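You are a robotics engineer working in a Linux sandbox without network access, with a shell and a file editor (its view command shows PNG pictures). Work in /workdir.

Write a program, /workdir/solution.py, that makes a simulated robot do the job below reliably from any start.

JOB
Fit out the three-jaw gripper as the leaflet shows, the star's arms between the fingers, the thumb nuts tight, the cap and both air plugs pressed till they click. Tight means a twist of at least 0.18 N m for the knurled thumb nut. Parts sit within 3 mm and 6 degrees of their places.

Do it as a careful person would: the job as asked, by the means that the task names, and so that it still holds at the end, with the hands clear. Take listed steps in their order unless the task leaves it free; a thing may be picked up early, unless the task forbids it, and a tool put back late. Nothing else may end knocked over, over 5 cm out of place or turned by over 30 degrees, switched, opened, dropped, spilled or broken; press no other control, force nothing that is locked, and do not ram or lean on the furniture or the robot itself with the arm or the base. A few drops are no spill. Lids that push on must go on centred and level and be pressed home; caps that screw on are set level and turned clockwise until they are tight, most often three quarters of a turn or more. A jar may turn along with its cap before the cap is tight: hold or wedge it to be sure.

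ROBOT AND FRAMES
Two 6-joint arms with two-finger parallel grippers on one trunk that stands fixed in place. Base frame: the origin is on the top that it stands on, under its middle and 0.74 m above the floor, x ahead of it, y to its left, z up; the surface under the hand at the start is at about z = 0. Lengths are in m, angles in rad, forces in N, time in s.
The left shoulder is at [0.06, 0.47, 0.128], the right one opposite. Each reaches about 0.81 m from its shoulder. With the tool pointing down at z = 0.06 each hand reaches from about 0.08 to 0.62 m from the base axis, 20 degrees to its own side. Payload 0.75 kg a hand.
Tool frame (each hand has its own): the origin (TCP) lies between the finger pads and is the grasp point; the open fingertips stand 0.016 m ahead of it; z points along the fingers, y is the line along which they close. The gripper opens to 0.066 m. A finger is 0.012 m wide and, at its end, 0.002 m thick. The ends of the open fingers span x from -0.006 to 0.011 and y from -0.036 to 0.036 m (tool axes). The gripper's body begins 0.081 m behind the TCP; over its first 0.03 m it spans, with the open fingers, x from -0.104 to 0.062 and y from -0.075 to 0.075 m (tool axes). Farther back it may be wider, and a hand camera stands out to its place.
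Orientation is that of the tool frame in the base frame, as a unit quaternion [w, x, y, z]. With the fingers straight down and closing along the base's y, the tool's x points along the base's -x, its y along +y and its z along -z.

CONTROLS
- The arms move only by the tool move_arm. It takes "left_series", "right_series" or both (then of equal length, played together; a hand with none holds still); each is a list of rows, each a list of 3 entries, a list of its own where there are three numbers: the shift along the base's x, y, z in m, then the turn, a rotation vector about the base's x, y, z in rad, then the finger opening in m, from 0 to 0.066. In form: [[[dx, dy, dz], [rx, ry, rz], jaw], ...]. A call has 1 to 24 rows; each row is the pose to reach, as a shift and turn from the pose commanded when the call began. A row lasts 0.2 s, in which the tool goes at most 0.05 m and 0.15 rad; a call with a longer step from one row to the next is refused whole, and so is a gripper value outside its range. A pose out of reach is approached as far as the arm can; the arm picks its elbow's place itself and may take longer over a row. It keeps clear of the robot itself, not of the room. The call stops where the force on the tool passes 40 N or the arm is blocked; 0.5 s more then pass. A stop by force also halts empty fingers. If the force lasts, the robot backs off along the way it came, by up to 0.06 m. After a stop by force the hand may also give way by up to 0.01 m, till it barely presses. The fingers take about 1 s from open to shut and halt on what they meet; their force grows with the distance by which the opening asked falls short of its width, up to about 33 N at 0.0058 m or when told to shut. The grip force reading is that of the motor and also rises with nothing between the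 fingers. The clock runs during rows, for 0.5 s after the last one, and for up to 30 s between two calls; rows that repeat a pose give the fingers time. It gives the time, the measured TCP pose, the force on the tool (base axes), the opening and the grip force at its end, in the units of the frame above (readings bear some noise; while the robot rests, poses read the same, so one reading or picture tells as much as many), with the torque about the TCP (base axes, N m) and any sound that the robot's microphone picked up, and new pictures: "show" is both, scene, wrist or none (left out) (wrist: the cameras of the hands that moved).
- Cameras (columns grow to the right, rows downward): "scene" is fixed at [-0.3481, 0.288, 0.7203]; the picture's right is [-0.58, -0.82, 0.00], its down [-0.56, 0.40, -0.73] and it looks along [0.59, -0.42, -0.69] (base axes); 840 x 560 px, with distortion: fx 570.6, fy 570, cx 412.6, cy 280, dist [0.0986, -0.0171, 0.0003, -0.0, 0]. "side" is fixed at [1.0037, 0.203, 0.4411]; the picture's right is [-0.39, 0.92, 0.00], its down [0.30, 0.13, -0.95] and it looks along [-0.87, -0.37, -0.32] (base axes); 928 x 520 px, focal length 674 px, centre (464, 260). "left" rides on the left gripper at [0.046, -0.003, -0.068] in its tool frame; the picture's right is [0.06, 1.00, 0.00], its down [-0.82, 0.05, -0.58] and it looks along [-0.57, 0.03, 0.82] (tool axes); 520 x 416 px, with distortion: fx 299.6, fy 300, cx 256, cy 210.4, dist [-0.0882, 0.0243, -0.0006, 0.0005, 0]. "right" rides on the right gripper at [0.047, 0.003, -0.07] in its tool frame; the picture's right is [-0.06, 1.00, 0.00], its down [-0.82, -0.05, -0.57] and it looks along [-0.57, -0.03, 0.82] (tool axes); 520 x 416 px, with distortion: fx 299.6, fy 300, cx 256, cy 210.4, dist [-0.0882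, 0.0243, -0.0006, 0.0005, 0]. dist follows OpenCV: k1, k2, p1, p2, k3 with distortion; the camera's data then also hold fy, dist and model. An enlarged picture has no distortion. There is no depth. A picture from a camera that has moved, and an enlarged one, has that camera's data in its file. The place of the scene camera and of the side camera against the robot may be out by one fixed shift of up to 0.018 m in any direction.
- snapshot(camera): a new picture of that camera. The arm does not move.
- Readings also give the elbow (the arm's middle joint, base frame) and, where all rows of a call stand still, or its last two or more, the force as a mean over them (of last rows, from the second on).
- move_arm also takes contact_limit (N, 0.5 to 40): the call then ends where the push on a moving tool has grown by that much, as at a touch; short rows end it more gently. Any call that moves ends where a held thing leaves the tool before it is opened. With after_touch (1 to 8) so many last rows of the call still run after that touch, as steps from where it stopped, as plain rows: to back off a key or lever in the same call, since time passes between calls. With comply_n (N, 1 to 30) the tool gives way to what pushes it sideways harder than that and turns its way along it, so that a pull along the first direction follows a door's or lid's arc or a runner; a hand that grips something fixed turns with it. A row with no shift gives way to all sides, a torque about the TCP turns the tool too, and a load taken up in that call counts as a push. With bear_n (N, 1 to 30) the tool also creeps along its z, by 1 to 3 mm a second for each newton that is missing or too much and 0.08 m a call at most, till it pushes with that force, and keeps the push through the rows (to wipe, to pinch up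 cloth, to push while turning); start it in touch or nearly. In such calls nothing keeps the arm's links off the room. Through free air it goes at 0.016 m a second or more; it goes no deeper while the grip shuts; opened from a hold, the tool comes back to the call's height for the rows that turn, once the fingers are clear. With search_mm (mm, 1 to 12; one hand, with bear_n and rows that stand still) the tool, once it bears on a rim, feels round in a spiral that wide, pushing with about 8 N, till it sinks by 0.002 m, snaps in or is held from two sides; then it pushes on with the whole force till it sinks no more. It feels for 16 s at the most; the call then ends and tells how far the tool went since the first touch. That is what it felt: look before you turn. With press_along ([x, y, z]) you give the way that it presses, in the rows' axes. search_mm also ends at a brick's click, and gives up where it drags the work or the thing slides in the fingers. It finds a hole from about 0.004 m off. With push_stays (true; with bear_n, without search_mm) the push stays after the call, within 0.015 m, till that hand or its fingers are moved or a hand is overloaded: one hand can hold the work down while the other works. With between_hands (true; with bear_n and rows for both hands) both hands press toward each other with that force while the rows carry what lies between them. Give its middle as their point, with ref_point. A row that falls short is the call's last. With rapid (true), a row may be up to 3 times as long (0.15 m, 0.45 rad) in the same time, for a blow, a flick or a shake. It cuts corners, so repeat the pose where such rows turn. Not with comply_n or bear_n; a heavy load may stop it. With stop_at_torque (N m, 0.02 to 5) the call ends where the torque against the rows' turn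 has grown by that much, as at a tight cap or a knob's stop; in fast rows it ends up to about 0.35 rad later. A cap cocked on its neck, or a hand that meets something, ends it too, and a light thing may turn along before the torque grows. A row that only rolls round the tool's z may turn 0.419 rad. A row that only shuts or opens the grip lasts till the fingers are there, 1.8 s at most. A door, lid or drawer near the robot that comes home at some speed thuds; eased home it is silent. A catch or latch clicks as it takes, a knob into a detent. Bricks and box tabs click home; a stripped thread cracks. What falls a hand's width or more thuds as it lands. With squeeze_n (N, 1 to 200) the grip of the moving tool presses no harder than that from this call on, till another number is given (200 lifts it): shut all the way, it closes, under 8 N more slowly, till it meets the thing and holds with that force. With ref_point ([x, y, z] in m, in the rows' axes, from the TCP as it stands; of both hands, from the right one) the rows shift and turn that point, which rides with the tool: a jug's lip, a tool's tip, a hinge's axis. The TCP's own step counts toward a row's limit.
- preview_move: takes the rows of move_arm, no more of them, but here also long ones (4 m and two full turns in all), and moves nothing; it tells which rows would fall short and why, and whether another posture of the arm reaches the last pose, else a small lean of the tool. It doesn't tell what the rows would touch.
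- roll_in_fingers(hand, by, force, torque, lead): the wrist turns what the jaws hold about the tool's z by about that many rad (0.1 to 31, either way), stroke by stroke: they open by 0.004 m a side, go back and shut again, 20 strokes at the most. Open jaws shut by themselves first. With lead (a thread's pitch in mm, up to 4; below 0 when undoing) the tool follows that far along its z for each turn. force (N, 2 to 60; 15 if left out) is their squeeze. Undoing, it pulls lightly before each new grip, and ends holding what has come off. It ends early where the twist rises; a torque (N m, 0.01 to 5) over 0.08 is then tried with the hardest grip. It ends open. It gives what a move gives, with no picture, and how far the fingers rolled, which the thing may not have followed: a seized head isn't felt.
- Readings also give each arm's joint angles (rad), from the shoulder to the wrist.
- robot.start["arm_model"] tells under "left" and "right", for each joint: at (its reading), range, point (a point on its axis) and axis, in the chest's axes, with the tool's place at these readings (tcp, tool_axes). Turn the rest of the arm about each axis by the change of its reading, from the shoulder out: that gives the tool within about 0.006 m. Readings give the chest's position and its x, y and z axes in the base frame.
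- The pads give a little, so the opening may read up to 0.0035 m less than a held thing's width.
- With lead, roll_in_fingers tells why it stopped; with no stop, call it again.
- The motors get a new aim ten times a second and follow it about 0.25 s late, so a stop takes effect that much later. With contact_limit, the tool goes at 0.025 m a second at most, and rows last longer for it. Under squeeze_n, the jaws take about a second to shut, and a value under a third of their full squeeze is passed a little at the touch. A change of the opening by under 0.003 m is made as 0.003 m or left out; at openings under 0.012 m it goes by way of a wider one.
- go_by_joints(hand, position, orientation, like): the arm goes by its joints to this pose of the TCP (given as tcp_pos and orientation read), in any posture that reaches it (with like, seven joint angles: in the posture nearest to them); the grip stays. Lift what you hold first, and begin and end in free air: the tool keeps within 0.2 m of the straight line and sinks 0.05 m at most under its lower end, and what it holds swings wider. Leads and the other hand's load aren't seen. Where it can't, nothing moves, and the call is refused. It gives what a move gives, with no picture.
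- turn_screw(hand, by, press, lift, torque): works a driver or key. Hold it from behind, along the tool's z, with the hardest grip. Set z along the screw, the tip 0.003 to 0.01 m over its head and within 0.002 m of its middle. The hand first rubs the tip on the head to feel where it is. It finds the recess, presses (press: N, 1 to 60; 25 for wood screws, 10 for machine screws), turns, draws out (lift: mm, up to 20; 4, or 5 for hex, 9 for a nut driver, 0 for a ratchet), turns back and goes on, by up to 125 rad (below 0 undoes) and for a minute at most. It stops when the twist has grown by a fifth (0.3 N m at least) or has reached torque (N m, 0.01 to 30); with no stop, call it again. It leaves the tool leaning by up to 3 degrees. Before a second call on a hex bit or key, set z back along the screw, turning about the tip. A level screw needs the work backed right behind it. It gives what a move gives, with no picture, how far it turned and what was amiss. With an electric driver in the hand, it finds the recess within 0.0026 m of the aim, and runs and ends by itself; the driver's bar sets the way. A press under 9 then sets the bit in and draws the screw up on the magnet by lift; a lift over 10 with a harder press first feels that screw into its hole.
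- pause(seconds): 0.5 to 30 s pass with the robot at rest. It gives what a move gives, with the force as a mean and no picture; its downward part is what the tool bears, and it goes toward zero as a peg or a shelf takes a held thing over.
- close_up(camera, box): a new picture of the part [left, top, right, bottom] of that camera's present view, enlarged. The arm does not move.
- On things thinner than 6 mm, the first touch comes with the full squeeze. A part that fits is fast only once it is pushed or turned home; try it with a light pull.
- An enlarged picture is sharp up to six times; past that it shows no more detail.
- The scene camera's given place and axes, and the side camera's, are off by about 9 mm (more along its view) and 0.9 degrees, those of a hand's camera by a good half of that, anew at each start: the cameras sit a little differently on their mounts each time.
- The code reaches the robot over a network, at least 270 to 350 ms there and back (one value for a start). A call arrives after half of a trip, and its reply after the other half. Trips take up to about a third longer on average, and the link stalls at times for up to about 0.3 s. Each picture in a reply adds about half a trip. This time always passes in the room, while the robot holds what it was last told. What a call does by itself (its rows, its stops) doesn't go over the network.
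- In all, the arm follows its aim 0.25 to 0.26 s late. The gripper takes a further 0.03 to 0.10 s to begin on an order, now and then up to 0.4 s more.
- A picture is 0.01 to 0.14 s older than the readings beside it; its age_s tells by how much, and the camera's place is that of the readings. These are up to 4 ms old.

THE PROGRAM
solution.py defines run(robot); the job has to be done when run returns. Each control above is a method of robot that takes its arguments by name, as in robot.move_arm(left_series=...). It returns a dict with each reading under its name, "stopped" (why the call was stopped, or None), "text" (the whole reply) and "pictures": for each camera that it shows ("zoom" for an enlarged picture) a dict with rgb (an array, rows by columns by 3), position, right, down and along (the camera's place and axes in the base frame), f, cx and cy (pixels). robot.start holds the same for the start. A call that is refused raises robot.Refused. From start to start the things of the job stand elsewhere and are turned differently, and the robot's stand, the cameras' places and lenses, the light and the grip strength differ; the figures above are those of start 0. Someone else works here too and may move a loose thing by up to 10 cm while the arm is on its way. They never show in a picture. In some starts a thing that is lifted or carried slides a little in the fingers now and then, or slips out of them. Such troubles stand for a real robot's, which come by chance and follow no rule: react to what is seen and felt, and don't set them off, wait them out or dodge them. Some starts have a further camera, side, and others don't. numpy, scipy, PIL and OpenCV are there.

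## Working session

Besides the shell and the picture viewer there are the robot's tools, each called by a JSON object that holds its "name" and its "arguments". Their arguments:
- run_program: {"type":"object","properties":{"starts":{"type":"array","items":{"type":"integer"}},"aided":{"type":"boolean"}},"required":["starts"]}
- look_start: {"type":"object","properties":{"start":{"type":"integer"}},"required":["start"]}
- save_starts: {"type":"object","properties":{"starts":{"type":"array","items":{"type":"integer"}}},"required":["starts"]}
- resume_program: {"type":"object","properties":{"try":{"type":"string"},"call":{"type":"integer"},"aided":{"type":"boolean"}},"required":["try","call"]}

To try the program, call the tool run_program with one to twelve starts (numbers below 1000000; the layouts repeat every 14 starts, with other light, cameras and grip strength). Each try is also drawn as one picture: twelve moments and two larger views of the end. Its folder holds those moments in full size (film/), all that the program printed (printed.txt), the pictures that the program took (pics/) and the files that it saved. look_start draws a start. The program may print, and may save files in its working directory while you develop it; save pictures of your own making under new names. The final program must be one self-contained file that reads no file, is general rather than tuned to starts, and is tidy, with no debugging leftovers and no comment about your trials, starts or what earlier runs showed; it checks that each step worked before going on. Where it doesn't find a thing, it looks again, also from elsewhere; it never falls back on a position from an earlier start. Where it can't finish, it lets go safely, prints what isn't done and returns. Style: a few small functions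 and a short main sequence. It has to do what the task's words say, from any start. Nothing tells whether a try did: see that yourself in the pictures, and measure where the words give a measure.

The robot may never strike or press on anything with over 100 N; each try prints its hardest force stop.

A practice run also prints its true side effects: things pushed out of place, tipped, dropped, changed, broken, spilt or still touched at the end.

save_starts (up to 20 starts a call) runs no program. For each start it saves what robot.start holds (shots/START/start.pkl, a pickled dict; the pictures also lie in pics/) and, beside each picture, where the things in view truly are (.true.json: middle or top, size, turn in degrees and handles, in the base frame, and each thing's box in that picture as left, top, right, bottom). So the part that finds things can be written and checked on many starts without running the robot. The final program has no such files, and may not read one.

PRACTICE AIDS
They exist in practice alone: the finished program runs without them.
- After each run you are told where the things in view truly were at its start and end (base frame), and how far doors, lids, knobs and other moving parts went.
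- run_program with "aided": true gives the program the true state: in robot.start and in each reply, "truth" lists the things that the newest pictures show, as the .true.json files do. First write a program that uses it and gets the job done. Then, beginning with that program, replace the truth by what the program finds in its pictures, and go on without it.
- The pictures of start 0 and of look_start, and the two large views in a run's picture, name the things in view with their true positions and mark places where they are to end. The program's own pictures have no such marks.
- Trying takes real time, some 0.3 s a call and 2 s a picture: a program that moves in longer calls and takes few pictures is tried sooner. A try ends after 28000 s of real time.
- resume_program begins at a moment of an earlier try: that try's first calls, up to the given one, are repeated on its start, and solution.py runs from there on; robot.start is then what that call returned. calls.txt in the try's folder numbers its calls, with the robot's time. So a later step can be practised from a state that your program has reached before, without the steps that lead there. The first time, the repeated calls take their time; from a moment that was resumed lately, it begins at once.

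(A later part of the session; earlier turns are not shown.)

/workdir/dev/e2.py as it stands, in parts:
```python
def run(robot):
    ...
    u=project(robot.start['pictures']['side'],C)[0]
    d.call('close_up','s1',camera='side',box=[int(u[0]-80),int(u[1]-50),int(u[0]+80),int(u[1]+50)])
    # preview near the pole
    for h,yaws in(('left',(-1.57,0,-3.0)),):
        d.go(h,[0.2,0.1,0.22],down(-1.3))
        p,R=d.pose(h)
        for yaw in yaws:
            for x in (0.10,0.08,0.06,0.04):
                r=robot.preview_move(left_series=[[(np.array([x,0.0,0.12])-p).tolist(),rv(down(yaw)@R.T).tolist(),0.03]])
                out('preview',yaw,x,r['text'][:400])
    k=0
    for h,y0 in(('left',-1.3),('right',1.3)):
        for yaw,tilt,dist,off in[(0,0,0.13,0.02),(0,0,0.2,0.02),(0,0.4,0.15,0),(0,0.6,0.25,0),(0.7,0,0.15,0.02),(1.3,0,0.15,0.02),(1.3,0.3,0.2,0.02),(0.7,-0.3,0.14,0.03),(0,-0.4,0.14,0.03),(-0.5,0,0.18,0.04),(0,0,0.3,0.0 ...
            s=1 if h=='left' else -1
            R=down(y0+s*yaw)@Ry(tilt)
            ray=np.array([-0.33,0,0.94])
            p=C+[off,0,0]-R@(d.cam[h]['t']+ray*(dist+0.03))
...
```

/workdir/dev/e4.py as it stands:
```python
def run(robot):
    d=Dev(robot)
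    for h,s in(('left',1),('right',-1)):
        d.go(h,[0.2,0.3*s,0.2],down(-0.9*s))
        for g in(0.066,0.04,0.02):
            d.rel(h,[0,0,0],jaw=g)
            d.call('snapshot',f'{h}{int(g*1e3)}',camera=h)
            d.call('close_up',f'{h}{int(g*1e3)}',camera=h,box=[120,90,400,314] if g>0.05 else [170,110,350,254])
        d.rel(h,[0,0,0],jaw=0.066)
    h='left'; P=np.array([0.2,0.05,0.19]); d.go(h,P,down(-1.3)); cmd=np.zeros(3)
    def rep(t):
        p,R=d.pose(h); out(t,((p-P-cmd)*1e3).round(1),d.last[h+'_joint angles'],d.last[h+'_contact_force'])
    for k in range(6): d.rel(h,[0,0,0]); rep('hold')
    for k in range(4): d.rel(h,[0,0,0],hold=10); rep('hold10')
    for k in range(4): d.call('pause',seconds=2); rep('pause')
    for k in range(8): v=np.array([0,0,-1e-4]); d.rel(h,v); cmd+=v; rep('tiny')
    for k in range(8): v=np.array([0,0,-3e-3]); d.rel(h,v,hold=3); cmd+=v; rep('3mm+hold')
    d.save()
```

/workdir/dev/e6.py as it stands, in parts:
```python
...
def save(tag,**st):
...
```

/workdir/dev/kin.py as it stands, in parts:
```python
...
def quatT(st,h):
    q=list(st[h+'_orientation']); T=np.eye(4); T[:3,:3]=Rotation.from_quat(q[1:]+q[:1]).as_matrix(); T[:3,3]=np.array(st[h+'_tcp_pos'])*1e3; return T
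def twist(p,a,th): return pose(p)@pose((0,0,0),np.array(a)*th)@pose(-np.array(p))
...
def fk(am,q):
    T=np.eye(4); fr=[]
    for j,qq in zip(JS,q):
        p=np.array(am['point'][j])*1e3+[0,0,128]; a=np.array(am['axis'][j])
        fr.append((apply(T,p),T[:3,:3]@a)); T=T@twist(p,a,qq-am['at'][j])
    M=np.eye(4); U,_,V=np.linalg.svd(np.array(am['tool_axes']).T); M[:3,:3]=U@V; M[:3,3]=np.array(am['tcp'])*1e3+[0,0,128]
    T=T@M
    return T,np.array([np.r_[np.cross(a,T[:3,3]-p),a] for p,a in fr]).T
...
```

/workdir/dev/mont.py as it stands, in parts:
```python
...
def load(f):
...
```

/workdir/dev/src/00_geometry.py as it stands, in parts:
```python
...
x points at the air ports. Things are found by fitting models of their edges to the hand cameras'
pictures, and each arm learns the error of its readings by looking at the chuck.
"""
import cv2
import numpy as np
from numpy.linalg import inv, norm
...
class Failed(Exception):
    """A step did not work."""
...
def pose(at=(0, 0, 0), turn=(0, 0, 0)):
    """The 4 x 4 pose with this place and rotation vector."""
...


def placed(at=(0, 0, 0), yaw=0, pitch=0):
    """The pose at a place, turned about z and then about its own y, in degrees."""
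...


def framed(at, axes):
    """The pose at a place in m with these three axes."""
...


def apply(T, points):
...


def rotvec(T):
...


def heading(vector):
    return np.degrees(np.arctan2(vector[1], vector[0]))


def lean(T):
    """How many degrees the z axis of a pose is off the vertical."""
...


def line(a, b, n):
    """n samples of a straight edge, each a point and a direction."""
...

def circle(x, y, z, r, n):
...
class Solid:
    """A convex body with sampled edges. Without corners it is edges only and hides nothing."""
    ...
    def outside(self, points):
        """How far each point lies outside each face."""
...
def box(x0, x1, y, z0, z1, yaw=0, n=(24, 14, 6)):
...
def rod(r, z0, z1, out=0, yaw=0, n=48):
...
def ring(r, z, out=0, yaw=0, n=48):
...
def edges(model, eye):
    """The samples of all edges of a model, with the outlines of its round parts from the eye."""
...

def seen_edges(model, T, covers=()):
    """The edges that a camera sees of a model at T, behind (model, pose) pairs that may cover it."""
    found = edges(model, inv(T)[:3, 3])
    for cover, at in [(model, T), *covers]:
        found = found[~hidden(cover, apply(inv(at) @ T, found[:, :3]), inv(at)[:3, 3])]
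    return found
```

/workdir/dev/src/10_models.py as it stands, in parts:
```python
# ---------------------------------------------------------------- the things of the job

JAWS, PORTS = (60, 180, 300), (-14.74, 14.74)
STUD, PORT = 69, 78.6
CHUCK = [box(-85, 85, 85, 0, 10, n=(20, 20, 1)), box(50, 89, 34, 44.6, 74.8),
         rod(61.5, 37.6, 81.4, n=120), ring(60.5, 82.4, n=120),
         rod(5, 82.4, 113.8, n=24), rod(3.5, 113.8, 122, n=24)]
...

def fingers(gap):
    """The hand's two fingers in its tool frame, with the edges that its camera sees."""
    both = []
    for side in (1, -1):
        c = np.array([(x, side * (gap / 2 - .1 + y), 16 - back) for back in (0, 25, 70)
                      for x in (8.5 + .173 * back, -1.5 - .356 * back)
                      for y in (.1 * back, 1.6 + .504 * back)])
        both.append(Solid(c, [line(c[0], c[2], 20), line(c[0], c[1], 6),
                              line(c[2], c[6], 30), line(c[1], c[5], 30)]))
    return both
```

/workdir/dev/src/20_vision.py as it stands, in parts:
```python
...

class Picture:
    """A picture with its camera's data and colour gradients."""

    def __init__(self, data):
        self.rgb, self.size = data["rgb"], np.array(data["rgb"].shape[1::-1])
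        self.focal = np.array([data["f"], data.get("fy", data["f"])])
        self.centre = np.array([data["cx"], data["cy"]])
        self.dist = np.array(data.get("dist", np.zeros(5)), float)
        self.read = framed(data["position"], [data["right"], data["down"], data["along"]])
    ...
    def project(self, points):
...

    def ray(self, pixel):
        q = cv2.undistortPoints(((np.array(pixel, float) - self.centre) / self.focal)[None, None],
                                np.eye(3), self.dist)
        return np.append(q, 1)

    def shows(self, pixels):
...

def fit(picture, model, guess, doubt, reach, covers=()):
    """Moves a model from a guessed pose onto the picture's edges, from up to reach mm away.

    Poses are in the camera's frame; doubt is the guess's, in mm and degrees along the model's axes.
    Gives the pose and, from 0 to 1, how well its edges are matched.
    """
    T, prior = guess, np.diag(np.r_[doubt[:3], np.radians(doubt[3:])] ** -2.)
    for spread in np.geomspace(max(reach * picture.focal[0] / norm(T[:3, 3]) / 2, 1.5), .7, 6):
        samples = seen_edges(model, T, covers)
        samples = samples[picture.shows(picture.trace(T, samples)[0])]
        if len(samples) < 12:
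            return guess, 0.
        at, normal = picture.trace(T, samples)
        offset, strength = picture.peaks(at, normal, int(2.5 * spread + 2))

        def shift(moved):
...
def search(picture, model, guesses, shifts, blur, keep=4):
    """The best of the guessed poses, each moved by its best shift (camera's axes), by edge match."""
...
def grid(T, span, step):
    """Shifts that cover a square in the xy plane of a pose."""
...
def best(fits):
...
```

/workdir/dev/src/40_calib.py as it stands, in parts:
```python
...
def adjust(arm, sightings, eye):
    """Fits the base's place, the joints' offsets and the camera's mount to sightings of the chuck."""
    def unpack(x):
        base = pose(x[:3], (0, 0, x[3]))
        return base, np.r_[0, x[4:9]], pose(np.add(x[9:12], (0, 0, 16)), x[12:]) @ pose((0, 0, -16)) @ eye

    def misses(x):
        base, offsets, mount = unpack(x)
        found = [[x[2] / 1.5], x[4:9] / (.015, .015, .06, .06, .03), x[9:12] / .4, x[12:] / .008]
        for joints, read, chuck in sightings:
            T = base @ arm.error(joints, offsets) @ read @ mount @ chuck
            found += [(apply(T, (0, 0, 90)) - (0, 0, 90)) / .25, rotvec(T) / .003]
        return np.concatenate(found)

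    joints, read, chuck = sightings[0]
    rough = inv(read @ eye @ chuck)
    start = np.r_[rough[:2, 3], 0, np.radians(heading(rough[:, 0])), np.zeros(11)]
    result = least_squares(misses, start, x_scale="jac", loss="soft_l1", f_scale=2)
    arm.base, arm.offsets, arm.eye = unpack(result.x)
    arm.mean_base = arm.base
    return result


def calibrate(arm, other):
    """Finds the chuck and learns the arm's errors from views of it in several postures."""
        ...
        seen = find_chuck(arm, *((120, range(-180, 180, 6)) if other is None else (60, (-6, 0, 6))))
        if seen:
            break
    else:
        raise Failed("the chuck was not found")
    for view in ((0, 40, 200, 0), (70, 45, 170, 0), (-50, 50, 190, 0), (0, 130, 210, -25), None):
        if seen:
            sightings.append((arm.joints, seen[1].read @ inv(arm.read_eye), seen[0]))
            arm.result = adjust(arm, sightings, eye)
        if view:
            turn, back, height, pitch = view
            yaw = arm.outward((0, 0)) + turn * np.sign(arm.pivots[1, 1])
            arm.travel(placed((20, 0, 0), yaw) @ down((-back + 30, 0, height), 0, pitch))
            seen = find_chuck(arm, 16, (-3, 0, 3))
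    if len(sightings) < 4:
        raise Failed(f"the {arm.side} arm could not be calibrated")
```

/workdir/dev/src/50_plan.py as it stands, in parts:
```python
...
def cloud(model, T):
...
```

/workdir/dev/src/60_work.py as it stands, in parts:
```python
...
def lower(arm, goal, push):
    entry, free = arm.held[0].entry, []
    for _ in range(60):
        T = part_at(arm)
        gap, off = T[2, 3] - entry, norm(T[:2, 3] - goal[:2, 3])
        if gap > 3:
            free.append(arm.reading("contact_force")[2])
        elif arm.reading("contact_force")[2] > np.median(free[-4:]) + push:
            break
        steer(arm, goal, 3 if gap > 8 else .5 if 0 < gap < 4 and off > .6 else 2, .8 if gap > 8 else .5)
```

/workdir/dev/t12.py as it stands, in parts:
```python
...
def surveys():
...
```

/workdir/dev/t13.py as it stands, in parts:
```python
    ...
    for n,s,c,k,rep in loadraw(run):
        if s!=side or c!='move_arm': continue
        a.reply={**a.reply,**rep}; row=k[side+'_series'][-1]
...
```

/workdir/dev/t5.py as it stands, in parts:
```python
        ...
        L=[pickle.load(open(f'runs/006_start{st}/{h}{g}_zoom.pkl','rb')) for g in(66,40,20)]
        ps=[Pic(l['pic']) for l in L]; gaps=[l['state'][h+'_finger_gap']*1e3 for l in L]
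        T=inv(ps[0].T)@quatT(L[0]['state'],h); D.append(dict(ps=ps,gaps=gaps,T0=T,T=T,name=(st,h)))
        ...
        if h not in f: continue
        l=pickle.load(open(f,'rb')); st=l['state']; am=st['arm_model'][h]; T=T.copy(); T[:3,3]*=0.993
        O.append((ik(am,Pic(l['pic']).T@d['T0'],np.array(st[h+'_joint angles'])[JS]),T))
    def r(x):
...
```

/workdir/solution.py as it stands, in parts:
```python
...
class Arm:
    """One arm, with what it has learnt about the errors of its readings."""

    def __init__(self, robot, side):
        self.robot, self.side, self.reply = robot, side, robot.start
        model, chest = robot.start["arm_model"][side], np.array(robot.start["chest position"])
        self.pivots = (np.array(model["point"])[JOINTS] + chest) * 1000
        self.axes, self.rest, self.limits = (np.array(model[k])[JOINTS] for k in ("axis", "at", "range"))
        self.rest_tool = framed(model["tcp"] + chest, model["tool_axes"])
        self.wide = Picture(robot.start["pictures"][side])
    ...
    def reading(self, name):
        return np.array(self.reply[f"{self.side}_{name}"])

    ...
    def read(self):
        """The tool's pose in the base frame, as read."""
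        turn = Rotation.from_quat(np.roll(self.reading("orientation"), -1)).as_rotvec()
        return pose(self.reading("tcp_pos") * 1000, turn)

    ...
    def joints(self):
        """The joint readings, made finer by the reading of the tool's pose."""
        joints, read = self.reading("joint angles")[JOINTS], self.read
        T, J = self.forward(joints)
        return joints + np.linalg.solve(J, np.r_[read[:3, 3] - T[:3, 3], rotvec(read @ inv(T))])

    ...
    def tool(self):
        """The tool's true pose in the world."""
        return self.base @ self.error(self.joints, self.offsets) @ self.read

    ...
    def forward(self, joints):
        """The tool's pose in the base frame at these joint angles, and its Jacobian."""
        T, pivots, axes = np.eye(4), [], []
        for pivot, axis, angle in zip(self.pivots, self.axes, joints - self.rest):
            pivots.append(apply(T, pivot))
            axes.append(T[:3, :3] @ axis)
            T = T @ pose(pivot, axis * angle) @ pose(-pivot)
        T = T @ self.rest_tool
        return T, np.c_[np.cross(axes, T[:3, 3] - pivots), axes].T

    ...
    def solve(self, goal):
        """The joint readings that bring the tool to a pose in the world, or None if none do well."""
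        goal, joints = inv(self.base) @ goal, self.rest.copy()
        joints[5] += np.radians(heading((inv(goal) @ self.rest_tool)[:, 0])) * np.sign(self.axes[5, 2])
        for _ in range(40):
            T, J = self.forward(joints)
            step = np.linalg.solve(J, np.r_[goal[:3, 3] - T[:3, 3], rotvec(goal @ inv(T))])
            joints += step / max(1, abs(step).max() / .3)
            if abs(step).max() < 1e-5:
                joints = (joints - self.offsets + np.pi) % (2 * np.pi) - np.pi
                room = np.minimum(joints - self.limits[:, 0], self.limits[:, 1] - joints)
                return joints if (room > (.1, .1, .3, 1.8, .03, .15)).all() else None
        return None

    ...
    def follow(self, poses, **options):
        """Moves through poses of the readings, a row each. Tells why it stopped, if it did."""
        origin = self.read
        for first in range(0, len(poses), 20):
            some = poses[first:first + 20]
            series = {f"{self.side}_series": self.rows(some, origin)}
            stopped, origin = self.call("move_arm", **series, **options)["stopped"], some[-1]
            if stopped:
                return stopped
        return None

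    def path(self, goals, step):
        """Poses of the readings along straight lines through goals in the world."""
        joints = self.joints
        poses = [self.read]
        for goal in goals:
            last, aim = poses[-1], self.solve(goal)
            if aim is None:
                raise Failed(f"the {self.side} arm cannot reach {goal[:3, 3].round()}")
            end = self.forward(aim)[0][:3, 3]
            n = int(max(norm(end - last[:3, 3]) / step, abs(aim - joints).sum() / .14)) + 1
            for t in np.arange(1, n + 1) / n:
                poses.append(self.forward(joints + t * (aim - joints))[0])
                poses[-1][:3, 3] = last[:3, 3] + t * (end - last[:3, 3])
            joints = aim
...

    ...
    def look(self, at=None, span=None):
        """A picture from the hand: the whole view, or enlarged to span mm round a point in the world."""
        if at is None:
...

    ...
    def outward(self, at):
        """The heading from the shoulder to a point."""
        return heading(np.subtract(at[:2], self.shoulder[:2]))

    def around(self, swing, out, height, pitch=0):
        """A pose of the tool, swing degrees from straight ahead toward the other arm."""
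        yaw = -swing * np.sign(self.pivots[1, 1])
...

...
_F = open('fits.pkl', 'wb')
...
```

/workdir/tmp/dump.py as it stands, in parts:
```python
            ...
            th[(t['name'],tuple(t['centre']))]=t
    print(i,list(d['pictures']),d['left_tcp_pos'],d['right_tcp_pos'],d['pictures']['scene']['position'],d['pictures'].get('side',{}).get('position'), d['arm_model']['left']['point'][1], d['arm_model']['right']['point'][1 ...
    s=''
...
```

View /workdir/tmp/a.png

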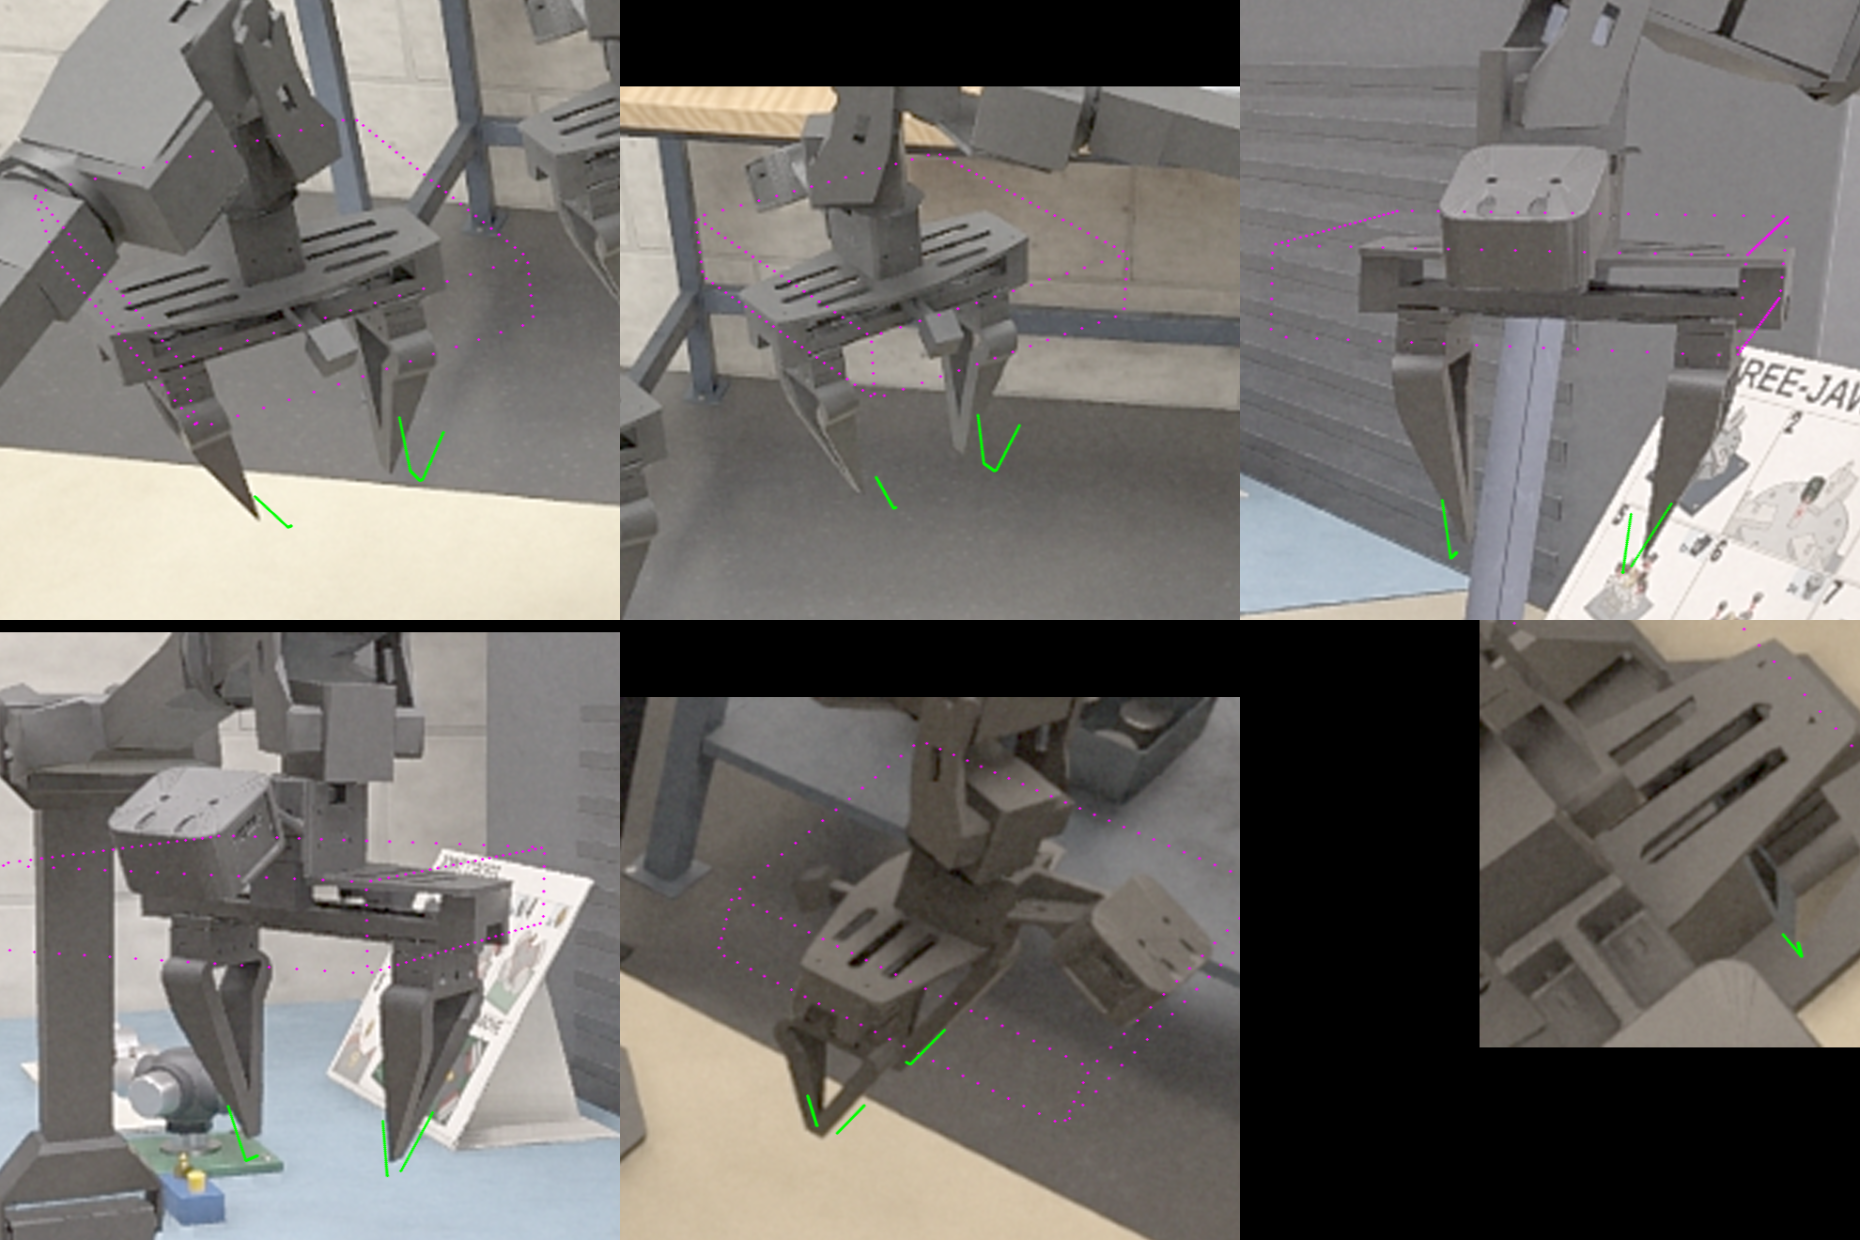

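```bash
cd /workdir && cp -r dev/src dev/src_v1 && python3 - <<'E'
import re
def sub(f,a,b):
    s=open(f).read(); assert s.count(a)==1,(f,a,s.count(a)); open(f,'w').write(s.replace(a,b))
f='dev/src/00_geometry.py'
sub(f,'import cv2\n','import re\nfrom functools import lru_cache\n\nimport cv2\n')
sub(f,'''def heading(vector):''','''def twist(T, origin):
    """The shift and the rotation vector that lead from one pose to another."""
    return np.r_[T[:3, 3] - origin[:3, 3], rotvec(T @ inv(origin))]


def angle(T, origin):
    return np.degrees(norm(twist(T, origin)[3:]))


def raised(T, height):
    return pose((0, 0, height)) @ T


def heading(vector):''')
sub(f,'''

# ---------------------------------------------------------------- the things''','''

# ---------------------------------------------------------------- the things''') if 0 else None
f='dev/src/10_models.py'
sub(f,'def fingers(gap):','@lru_cache\ndef fingers(gap):')
f='dev/src/20_vision.py'
sub(f,'''    def ray(self, pixel):
        q = cv2.undistortPoints(((np.array(pixel, float) - self.centre) / self.focal)[None, None],
                                np.eye(3), self.dist)
        return np.append(q, 1)
''','''    def ground(self, camera, height):
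        """For each pixel, the point of the world that it shows at a height, and its area there."""
        q = (np.stack(np.meshgrid(*map(np.arange, self.size)), -1) - self.centre) / self.focal
        q = cv2.undistortPoints(q.reshape(-1, 1, 2), np.eye(3), self.dist).reshape(q.shape)
        rays = np.dstack([q, np.ones(q.shape[:2])]) @ camera[:3, :3].T
        depth = (camera[2, 3] - height) / np.maximum(-rays[..., 2], .01)
        return camera[:3, 3] + depth[..., None] * rays, depth ** 2 / self.focal.prod()

    def outline(self, bodies, view):
        """The mask of the pixels that (model, pose) pairs cover, with the world seen as view."""
        mask = np.zeros(self.size[::-1], np.uint8)
        for model, T in bodies:
            for solid in model:
                points = apply(view @ T, cloud([solid]))
                points = points[points[:, 2] > .4 * norm(points, axis=1)]
                if len(points):
                    cv2.fillConvexPoly(mask, cv2.convexHull(self.project(points).astype(np.int32)), 1)
        return grown(mask, 3)

    def colours(self, table):
        """The mask of each of COLOURS, balanced by the bright pixels of the region of the table."""
        rgb = cv2.GaussianBlur(self.rgb.astype(np.float32), (0, 0), .7)
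        bright = table & (rgb[..., 1] > np.percentile(rgb[..., 1][table], 90) / 2)
        hsv = cv2.cvtColor(rgb * np.float32((.8, .76, .64)) / np.median(rgb[bright], 0), cv2.COLOR_RGB2HSV)
        hsv[..., 0] = (hsv[..., 0] + 30) % 360 - 30
        return {name: ((hsv >= low) & (hsv < high)).all(-1) for name, (low, high) in COLOURS.items()}
''')
sub(f,'''class Picture:''','''COLOURS = {"table": ((20, .1, .42), (75, .38, 9)), "blue": ((208, .3, .15), (245, 2, 9)),
           "green": ((75, .28, .1), (165, 2, 9)), "yellow": ((28, .38, .45), (75, 2, 9)),
           "red": ((-30, .38, .2), (18, 2, 9)), "cyan": ((165, .25, .3), (208, 2, 9)),
           "black": ((-30, 0, 0), (330, .5, .42))}      # least and most hue, saturation and value


def grown(mask, pixels):
    return cv2.dilate(mask.astype(np.uint8), np.ones((2 * pixels + 1,) * 2)) > 0


def blobs(mask):
    """The connected pieces of a mask that are more than specks, the largest first."""
    _, labels, stats, _ = cv2.connectedComponentsWithStats(mask.astype(np.uint8))
    return [labels == k for k in np.argsort(-stats[:, -1]) if k and stats[k, -1] > 11]


class Picture:''')
sub(f,'''def fit(picture, model, guess, doubt, reach, covers=()):''','''def fit(picture, model, guess, doubt, reach, covers=(), axes=None):''')
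sub(f,'''doubt is the guess's, in mm and degrees along the model's axes.
''','''doubt is the guess's, in mm and degrees along the axes of a
    pose, or the model's own.
''') if 0 else None
sub(f,'''    Poses are in the camera's frame; doubt is the guess's, in mm and degrees along the model's axes.
    Gives the pose and, from 0 to 1, how well its edges are matched.
    """
    T, prior = guess, np.diag(np.r_[doubt[:3], np.radians(doubt[3:])] ** -2.)
''','''    Poses are in the camera's frame. doubt is the guess's, in mm and degrees, along the given axes
    or the model's own. Gives the pose and, from 0 to 1, how well its edges are matched.
    """
    axes = np.kron(np.eye(2), (inv(guess) @ (guess if axes is None else axes))[:3, :3])
    T, prior = guess, axes / np.r_[doubt[:3], np.radians(doubt[3:])] ** 2 @ axes.T
''')
f='dev/src/00_geometry.py'
sub(f,'''def seen_edges(''','''def cloud(model):
    return edges(model, np.array([0, 0, 1e3]))[:, :3]


def seen_edges(''')
f='dev/src/40_calib.py'
sub(f,'''    result = least_squares(misses, start, x_scale="jac", loss="soft_l1", f_scale=2)
    arm.base, arm.offsets, arm.eye = unpack(result.x)
    arm.mean_base = arm.base
    return result
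''','''    solution = least_squares(misses, start, x_scale="jac", loss="soft_l1", f_scale=2).x
    arm.base, arm.offsets, arm.eye = unpack(solution)
    arm.mean_base = arm.base
''')
sub(f,'arm.result = adjust','adjust')
E
cat > dev/src/15_parts.py <<'E'
HAND = [box(-34, 34, 75, -111, -81), box(30, 60, 13, -95, -64), box(-104, 34, 26, -200, -84)]
PAD = np.array([3.5, 0, 11])        # the point of the tool that is brought to a part's pinch
TRUNK = [rod(48, 0, 50, -15), box(-50, 15, 32, 50, 105),
         Solid(np.r_[circle(-20, 0, 100, 20, 12), circle(-125, 0, 480, 20, 12)][:, :3],
               [line(p[:3], p[:3] + (-105, 0, 380), 50) for p in circle(-20, 0, 100, 20, 12)])]


def down(at, yaw, pitch=0):
    """The pose of a tool that points down, with its camera looking along the heading yaw."""
    return placed(at, yaw, 180 + pitch)


class Part:
    """A kind of part. Its frame has its origin under the hole or stem that it is fitted by.

    turns: how many turns about its z leave it alike
    pinches: the places where fingertips can take it, each with the tool's heading and the width
    rests: the ways in which it can lie on the table, as (roll, pitch) in degrees, upright first
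    entry: the height of its origin as it first meets the chuck
    push: the force within which it has to click, if it does
    """

    def __init__(self, name, colour, model, turns, pinches, rests, entry, push=None):
        self.name, self.colour, self.model = name, colour, model
        self.rests, self.entry, self.push = rests, entry, push
        self.twins = [placed(yaw=yaw) for yaw in range(0, 360, 360 // turns)]
        self.grips = [(down(at, yaw, pitch) @ pose(-PAD), width)
                      for at, yaw, width in pinches for pitch in range(-180, 180, 10)]
        self.points = cloud(model)
        self.middle = (self.points.min(0) + self.points.max(0)) / 2
        self.size = 2 * norm(self.points - self.middle, axis=1).max()

    def lying(self, rest, yaw):
        """Its pose as it rests on the table with its middle over the origin."""
        T = placed(yaw=yaw) @ pose(turn=np.radians([*rest, 0])) @ pose(-self.middle)
        return raised(T, -apply(T, self.points)[:, 2].min())


SPRING = Part("spring", "green", [rod(9.4, .5, 17.5), ring(7.5, 17.3)],
              24, [((0, 0, 9.5), 0, 19)], [(0, 0), (0, 90), (0, 40)], 123)
STAR = Part("star", "yellow",
            [rod(14, 0, 12), ring(6, 12)] + [box(10, 47.4, 6.2, .5, 11.5, jaw + 60) for jaw in JAWS],
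            3, [((26, 0, 8), yaw, 13) for yaw in (0, 180)], [(0, 0)], 123)
CAP = Part("cap", "red", [rod(9, 0, 12.1), ring(7, 14.1)],
           24, [((0, 0, 8), 0, 18)], [(0, 0), (0, 90), (0, 180)], 123, 28)
FINGER = Part("finger", "black",
              [box(-38.8, 11.9, 10.95, 0, 11.9), box(-37.4, -27.4, 10.9, 11.9, 29.8),
               box(-38.9, -37.4, 9, 13.8, 28.8, n=(1, 14, 6)),
               ring(3.6, 11.9, 0, n=24), ring(3.6, 11.9, -19, n=24)],
              1, [((-12, 0, 8), yaw, 22) for yaw in (0, 180)],
              [(0, 0), (0, -90), (90, 0), (-90, 0), (0, 155)], 113)
NUT = Part("nut", "other",
           [rod(7.4, 0, 19.2, n=24), rod(13.1, 19.2, 29.1, n=24), ring(12, 30), ring(3.27, 30, n=24)],
           24, [((0, 0, 24), 0, 26)], [(0, 0), (0, 90), (0, 74), (0, 180)], 113)
PLUG = Part("plug", "cyan", [rod(4, 0, 16, n=24), rod(8, 16, 19), rod(6.9, 19, 31, n=24), rod(8, 31, 34)],
            24, [((0, 0, 26), 0, 15)], [(0, 0), (0, 90), (0, 180)], 74.8, 34)

THREAD = 6      # how far a nut is screwed down, at 1 mm a turn
STEPS = [(SPRING, pose((0, 0, 82.4))), (STAR, pose((0, 0, 100.4))), (CAP, pose((0, 0, 112.4))),
         *[(FINGER, placed(yaw=jaw) @ pose((STUD, 0, 90))) for jaw in JAWS],
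         *[(NUT, placed(yaw=jaw) @ pose((STUD, 0, 102 + THREAD))) for jaw in JAWS],
         *[(PLUG, placed(yaw=port) @ pose((PORT, 0, 58.8))) for port in PORTS]]


E
cat > dev/src/30_arm.py <<'E'
# ---------------------------------------------------------------- arms

JOINTS = [0, 1, 3, 4, 5, 6]
OPEN, TRAVEL, BERTH = 66, 190, 150      # widest opening, height for travel, berth given to the trunk
TOUCH = 12                              # an upward force that friction alone does not explain


class Arm:
    """One arm, with what it has learnt about the errors of its readings."""

    def __init__(self, robot, side):
        self.robot, self.side, self.reply = robot, side, robot.start
        model, chest = robot.start["arm_model"][side], np.array(robot.start["chest position"])
        self.pivots = (np.array(model["point"])[JOINTS] + chest) * 1000
        self.axes, self.rest, self.limits = (np.array(model[k])[JOINTS] for k in ("axis", "at", "range"))
        self.rest_tool = framed(model["tcp"] + chest, model["tool_axes"])
        self.wide = Picture(robot.start["pictures"][side])
        self.eye = self.read_eye = inv(self.read) @ self.wide.read      # the camera in the tool frame
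        self.base = self.mean_base = np.eye(4)                          # the base in the world frame
        self.aim, self.jaw = self.read, OPEN                            # what was last commanded
        self.offsets, self.clicks = np.zeros(6), 0
        self.held = None                                                # (part, pose in the tool frame)

    def reading(self, name):
        return np.array(self.reply[f"{self.side}_{name}"])

    @property
    def read(self):
        """The tool's pose in the base frame, as read."""
        turn = Rotation.from_quat(np.roll(self.reading("orientation"), -1)).as_rotvec()
        return pose(self.reading("tcp_pos") * 1000, turn)

    @property
    def joints(self):
        """The joint readings, made finer by the reading of the tool's pose."""
        joints = self.reading("joint angles")[JOINTS]
        T, J = self.forward(joints)
        return joints + np.linalg.solve(J, twist(self.read, T))

    @property
    def gap(self):
        return self.reading("finger_gap") * 1000

    @property
    def push(self):
        return self.reading("contact_force")[2]

    @property
    def tool(self):
        """The tool's true pose in the world."""
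        return self.base @ self.error(self.joints, self.offsets) @ self.read

    @property
    def camera(self):
        return self.tool @ self.eye

    @property
    def shoulder(self):
        return apply(self.base, self.pivots[1])

    def forward(self, joints):
        """The tool's pose in the base frame at these joint angles, and its Jacobian."""
        T, pivots, axes = np.eye(4), [], []
        for pivot, axis, turn in zip(self.pivots, self.axes, joints - self.rest):
            pivots.append(apply(T, pivot))
            axes.append(T[:3, :3] @ axis)
            T = T @ pose(pivot, axis * turn)
            T[:3, 3] -= T[:3, :3] @ pivot
        T = T @ self.rest_tool
        return T, np.c_[np.cross(axes, T[:3, 3] - pivots), axes].T

    def error(self, joints, offsets):
        return self.forward(joints + offsets)[0] @ inv(self.forward(joints)[0])

    def solve(self, goal):
        """The joint readings that bring the tool to a pose in the world, or None if none do well."""
        goal, joints = inv(self.base) @ goal, self.rest.copy()
        joints[5] += np.radians(heading((inv(goal) @ self.rest_tool)[:, 0])) * np.sign(self.axes[5, 2])
        for _ in range(25):
            T, J = self.forward(joints)
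            step = np.linalg.solve(J, twist(goal, T))
            joints += step / max(1, abs(step).max() / .3)
            if abs(step).max() < 1e-3:
                joints = (joints - self.offsets + np.pi) % (2 * np.pi) - np.pi
                room = np.minimum(joints - self.limits[:, 0], self.limits[:, 1] - joints)
                return joints if (room > (.1, .1, .3, 1.8, .03, .15)).all() else None
        return None

    def call(self, control, **arguments):
        try:
            reply = getattr(self.robot, control)(**arguments)
        except self.robot.Refused as refusal:
            raise Failed(f"the {self.side} arm refused: {refusal}") from None
        if control == "move_arm":
            self.reply = reply
            self.clicks += bool(re.search("heard:.*(snap|click)", reply["text"]))
        elif control != "preview_move":
            self.reply = {**self.reply, **reply}
        return reply

    def series(self, aims):
        """The argument that takes the tool through these poses of the base frame, a row each."""
        steps = [twist(T, self.aim) for T in aims]
        return {f"{self.side}_series": [[(step[:3] / 1000).tolist(), step[3:].tolist(), self.jaw / 1000]
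                                        for step in steps]}

    def follow(self, aims, rows=24, **options):
        """Commands poses of the base frame, so many to a call. Tells why it stopped, if it did."""
        for first in range(0, len(aims), rows):
            some = aims[first:first + rows]
            stopped = self.call("move_arm", **self.series(some), **options)["stopped"]
            self.aim = self.read if stopped else some[-1]
            if stopped:
                return stopped
        return None

    def path(self, goals, step, lead=0, fade=False):
        """The poses to command for straight lines through goals in the world.

        The joints lag behind their commands. That lag is kept up, unless it is to fade on the way;
        lead is added to the shoulder's.
        """
        joints, read = self.joints, self.read
        lag = np.linalg.solve(self.forward(joints)[1], twist(self.aim, read))
        rest = inv(self.error(joints, lag) @ read) @ self.aim
        way = [(joints, read[:3, 3])]
        for goal in goals:
            (joints, at), end = way[-1], self.solve(goal)
            if end is None:
                raise Failed(f"the {self.side} arm cannot reach {goal[:3, 3].round()}")
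            shift = self.forward(end)[0][:3, 3] - at
            n = int(max(norm(shift) / step, abs(end - joints).sum() / .12)) + 1
            way += [(joints + t * (end - joints), at + t * shift) for t in np.arange(1, n + 1) / n]
        aims = []
        for k, (joints, at) in enumerate(way[1:], 2):
            T = self.forward(joints + lag * (1 - fade * k / len(way)) + (0, lead, 0, 0, 0, 0))[0]
            aims.append(pose(at - self.forward(joints)[0][:3, 3]) @ T @ rest)
        return aims

    def move(self, *goals, step=35, lead=0, fade=False):
        stopped = self.follow(self.path(goals, step, lead, fade))
        if stopped:
            raise Failed(f"the {self.side} arm {stopped}")

    def route(self, goal):
        """The stops on a way to a pose from above, over the chuck and well round the trunk."""
        def clear(T):
            away = T[:2, 3] - self.base[:2, 3]
            return pose((*away * max(BERTH / norm(away) - 1, 0), 0)) @ T

        height = max(TRAVEL, self.tool[2, 3], goal[2, 3])
        first, last = (raised(T, height - T[2, 3]) for T in (self.tool, goal))
        ends = [self.solve(clear(T)) for T in (first, last)]
        halfway = self.base @ self.forward(np.mean([self.joints if end is None else end for end in ends], 0))[0]
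        halfway[:3, 3] = (clear(first) + clear(last))[:3, 3] / 2
        stops = [first, clear(first), clear(halfway), clear(last), last]
        if norm(first[:2, 3] - last[:2, 3]) < 30 and angle(first, last) < 30:
            stops = [first, last]
        return [T for T in map(self.within_reach, stops) if T is not None] + [goal]

    def within_reach(self, T):
        """A pose, drawn toward the shoulder if the arm needs that, or None."""
        inward = placed(yaw=self.outward(T[:3, 3]))[:3, 0]
        tries = (pose(-inward * back) @ T for back in range(0, 160, 20))
        return next((T for T in tries if self.solve(T) is not None), None)

    def travel(self, goal):
        self.move(*self.route(goal), fade=True)

    def clear_rows(self, aims):
        """Through how many of these commands the robot would go without falling short."""
        short = re.search(r"short: rows? (\d+)", self.call("preview_move", **self.series(aims))["text"])
        return int(short[1]) - 1 if short else len(aims)

    def allows(self, goal):
        """Whether the robot, which keeps clear of itself, would go to a pose."""
        aims = self.path(self.route(goal), 100, fade=True)
        aims = aims[::-(len(aims) // 12 + 1)][::-1]
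        return self.clear_rows(aims) == len(aims)

    def settle(self, goal, within, tries=6):
        """Corrects the tool's pose until it is this near to a goal, or it bears on something."""
        for _ in range(tries):
            tool = self.tool
            miss = twist(goal, tool)
            near = norm(miss[:2]) < within and -1.5 * within < miss[2] < 3 and norm(miss[3:]) < .02
            if near or self.push > TOUCH:
                return
            shift = .7 * miss[:3] * (1, 1, not 0 < miss[2] < 3)
            self.move(pose(tool[:3, 3] + shift, .7 * miss[3:]) @ pose(-tool[:3, 3]) @ tool, step=4)

    def ease(self):
        """Takes the push off whatever the hand bears on."""
        for _ in range(4):
            if self.push > 6:
                self.follow([pose(self.reading("contact_force") / (5, 5, 1.7)) @ self.aim])

    def rise(self, height):
        """Lifts straight up. The shoulder sticks the most, so it is given a start."""
        self.move(raised(self.tool, height), step=6, lead=-.025)

    def roll(self, turn, step, **options):
        """Turns the tool about its z by the wrist alone. Tells why it stopped, if it did."""
        n = int(abs(turn) / step) + 1
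        aims = [self.aim @ pose(turn=(0, 0, turn * k / n)) for k in range(1, n + 1)]
        return self.follow(aims, min(int(3 / step), 24), **options)

    def grip(self, opening):
        self.jaw = opening
        self.follow([self.aim])

    def look(self, at=None, span=None):
        """A picture from the hand: the whole view, or enlarged to span mm round a point in the world."""
        if at is None:
            return Picture(self.call("snapshot", camera=self.side)["pictures"][self.side])
        at = apply(inv(self.camera), at)
        half = np.clip(span * self.wide.focal[0] / at[2] / self.wide.size[1], .17, 1) * self.wide.size / 2
        middle = np.clip(self.wide.project(at), half, self.wide.size - half)
        window = np.r_[middle - half, middle + half].astype(int).tolist()
        return Picture(self.call("close_up", camera=self.side, box=window)["pictures"]["zoom"])

    def covers(self, others=()):
        """The fingers and other (model, pose) pairs that may hide things, in the camera's frame."""
        view = inv(self.camera)
        return [(fingers(round(self.gap - 1)), inv(self.eye))] + [(model, view @ T) for model, T in others]

    def outward(self, at):
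        """The heading from the shoulder to a point."""
        return heading(np.subtract(at[:2], self.shoulder[:2]))

    def around(self, swing, out, height, pitch=0):
        """A pose of the tool, swing degrees from straight ahead toward the other arm."""
        yaw = -swing * np.sign(self.pivots[1, 1])
        return self.base @ placed((*self.pivots[1, :2], 0), yaw) @ down((out, 0, height), 0, pitch)

    def park(self):
        self.travel(self.around(25, 230, 230))


E
rm dev/src/50_plan.py dev/src/60_work.py
cat > dev/src/50_bench.py <<'E'
# ---------------------------------------------------------------- finding the parts

NEAR, FAR = np.array([-225, -560]), np.array([345, 560])    # the table in front of the leaflet
CELLS = np.moveaxis(np.mgrid[NEAR[0]:FAR[0]:4, NEAR[1]:FAR[1]:4, 6:7][..., 0], 0, -1).astype(float)
VIEWS = [[(80, 230), (50, 230), (65, 140)], [(65, 360), (100, 300), (30, 360), (110, 150), (10, 170)]]


class Thing:
    """A part that lies somewhere."""

    def __init__(self, part, T):
        self.part, self.pose = part, T
        self.middle, self.body = apply(T, part.middle), (part.model, T)


class Bench:
    """What is known of the table, and which arm works over it."""

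    def __init__(self, arms):
        self.arms, self.arm = arms, arms[-1]
        left, right = (arm.shoulder for arm in arms)
        middle = np.mean([arm.pivots[1] for arm in arms], 0)
        self.base = placed((left + right) / 2, heading(left - right) - 90) @ pose(-middle)
        self.loose, self.fitted, self.bumps = [], [], []
        self.ground = np.full(CELLS.shape[:2], np.nan)      # how high each cell seems to be covered

    def use(self, arm):
        if arm is not self.arm:
            self.arm.park()
        self.arm, arm.base = arm, arm.mean_base
        return arm

    def fixtures(self):
        return [(CHUCK, np.eye(4)), (TRUNK, self.base)] + [thing.body for thing in self.fitted]

    def missing(self, part):
        known = [thing.part for thing in self.loose + self.fitted]
        return [kind for kind, _ in STEPS].count(part) > known.count(part)

    def forget(self, at, reach):
        self.loose = [thing for thing in self.loose if norm(thing.middle[:2] - at[:2]) > reach]


def recognise(bench, part, at, floor, expected=None):
    """The part near a point, from a close-up, whichever way it lies on a floor that high, or None."""
    arm = bench.arm
    picture, view, covers = arm.look(at, part.size + 40), inv(arm.camera), arm.covers(bench.fixtures())
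    guesses = [view @ pose((at[0], at[1], floor)) @ part.lying(rest, yaw) for rest in part.rests
               for yaw in range(0, 360 // (1 if rest[1] % 180 else len(part.twins)), 10)]
    found = search(picture, part.model, guesses, grid(view, 20, 2), 2, 6)
    tries = [(T, .03, 1) for T in found] + [(T, 15, .8) for T in found[:3]]
    if expected is not None:
        tries += [(T, .03, 1.15) for T in search(picture, part.model, [view @ expected], grid(view, 14, 1), 1)]
    fits = [(*fit(picture, part.model, T, (8, 8, 8, tilt, tilt, 8), 5, covers, view), favour)
            for T, tilt, favour in tries]
    T, match, _ = max(fits, key=lambda one: one[1] * one[2])
    return Thing(part, arm.camera @ T) if match > .3 else None


def scan(bench):
    """Takes a wide picture, looks closely at what may be missing parts, and maps the ground."""
    arm = bench.arm
    picture, view = arm.look(), inv(arm.camera)
    spots, areas = picture.ground(arm.camera, 18)
    table = ((spots[..., :2] > NEAR) & (spots[..., :2] < FAR)).all(-1) & (areas < 3)
    free = table & ~picture.outline(bench.fixtures(), view)
    masks = picture.colours(free)
    rim = grown(np.pad(~np.ones(picture.size[::-1] - 2, bool), 1, constant_values=True), 1)
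    for blob in blobs(masks["black"] & ~picture.outline(bench.fixtures(), view)):
        if (blob & rim).any():
            rim = rim | grown(blob, 2)
    masks["other"] = ~grown(masks["table"] | masks["blue"], 1)
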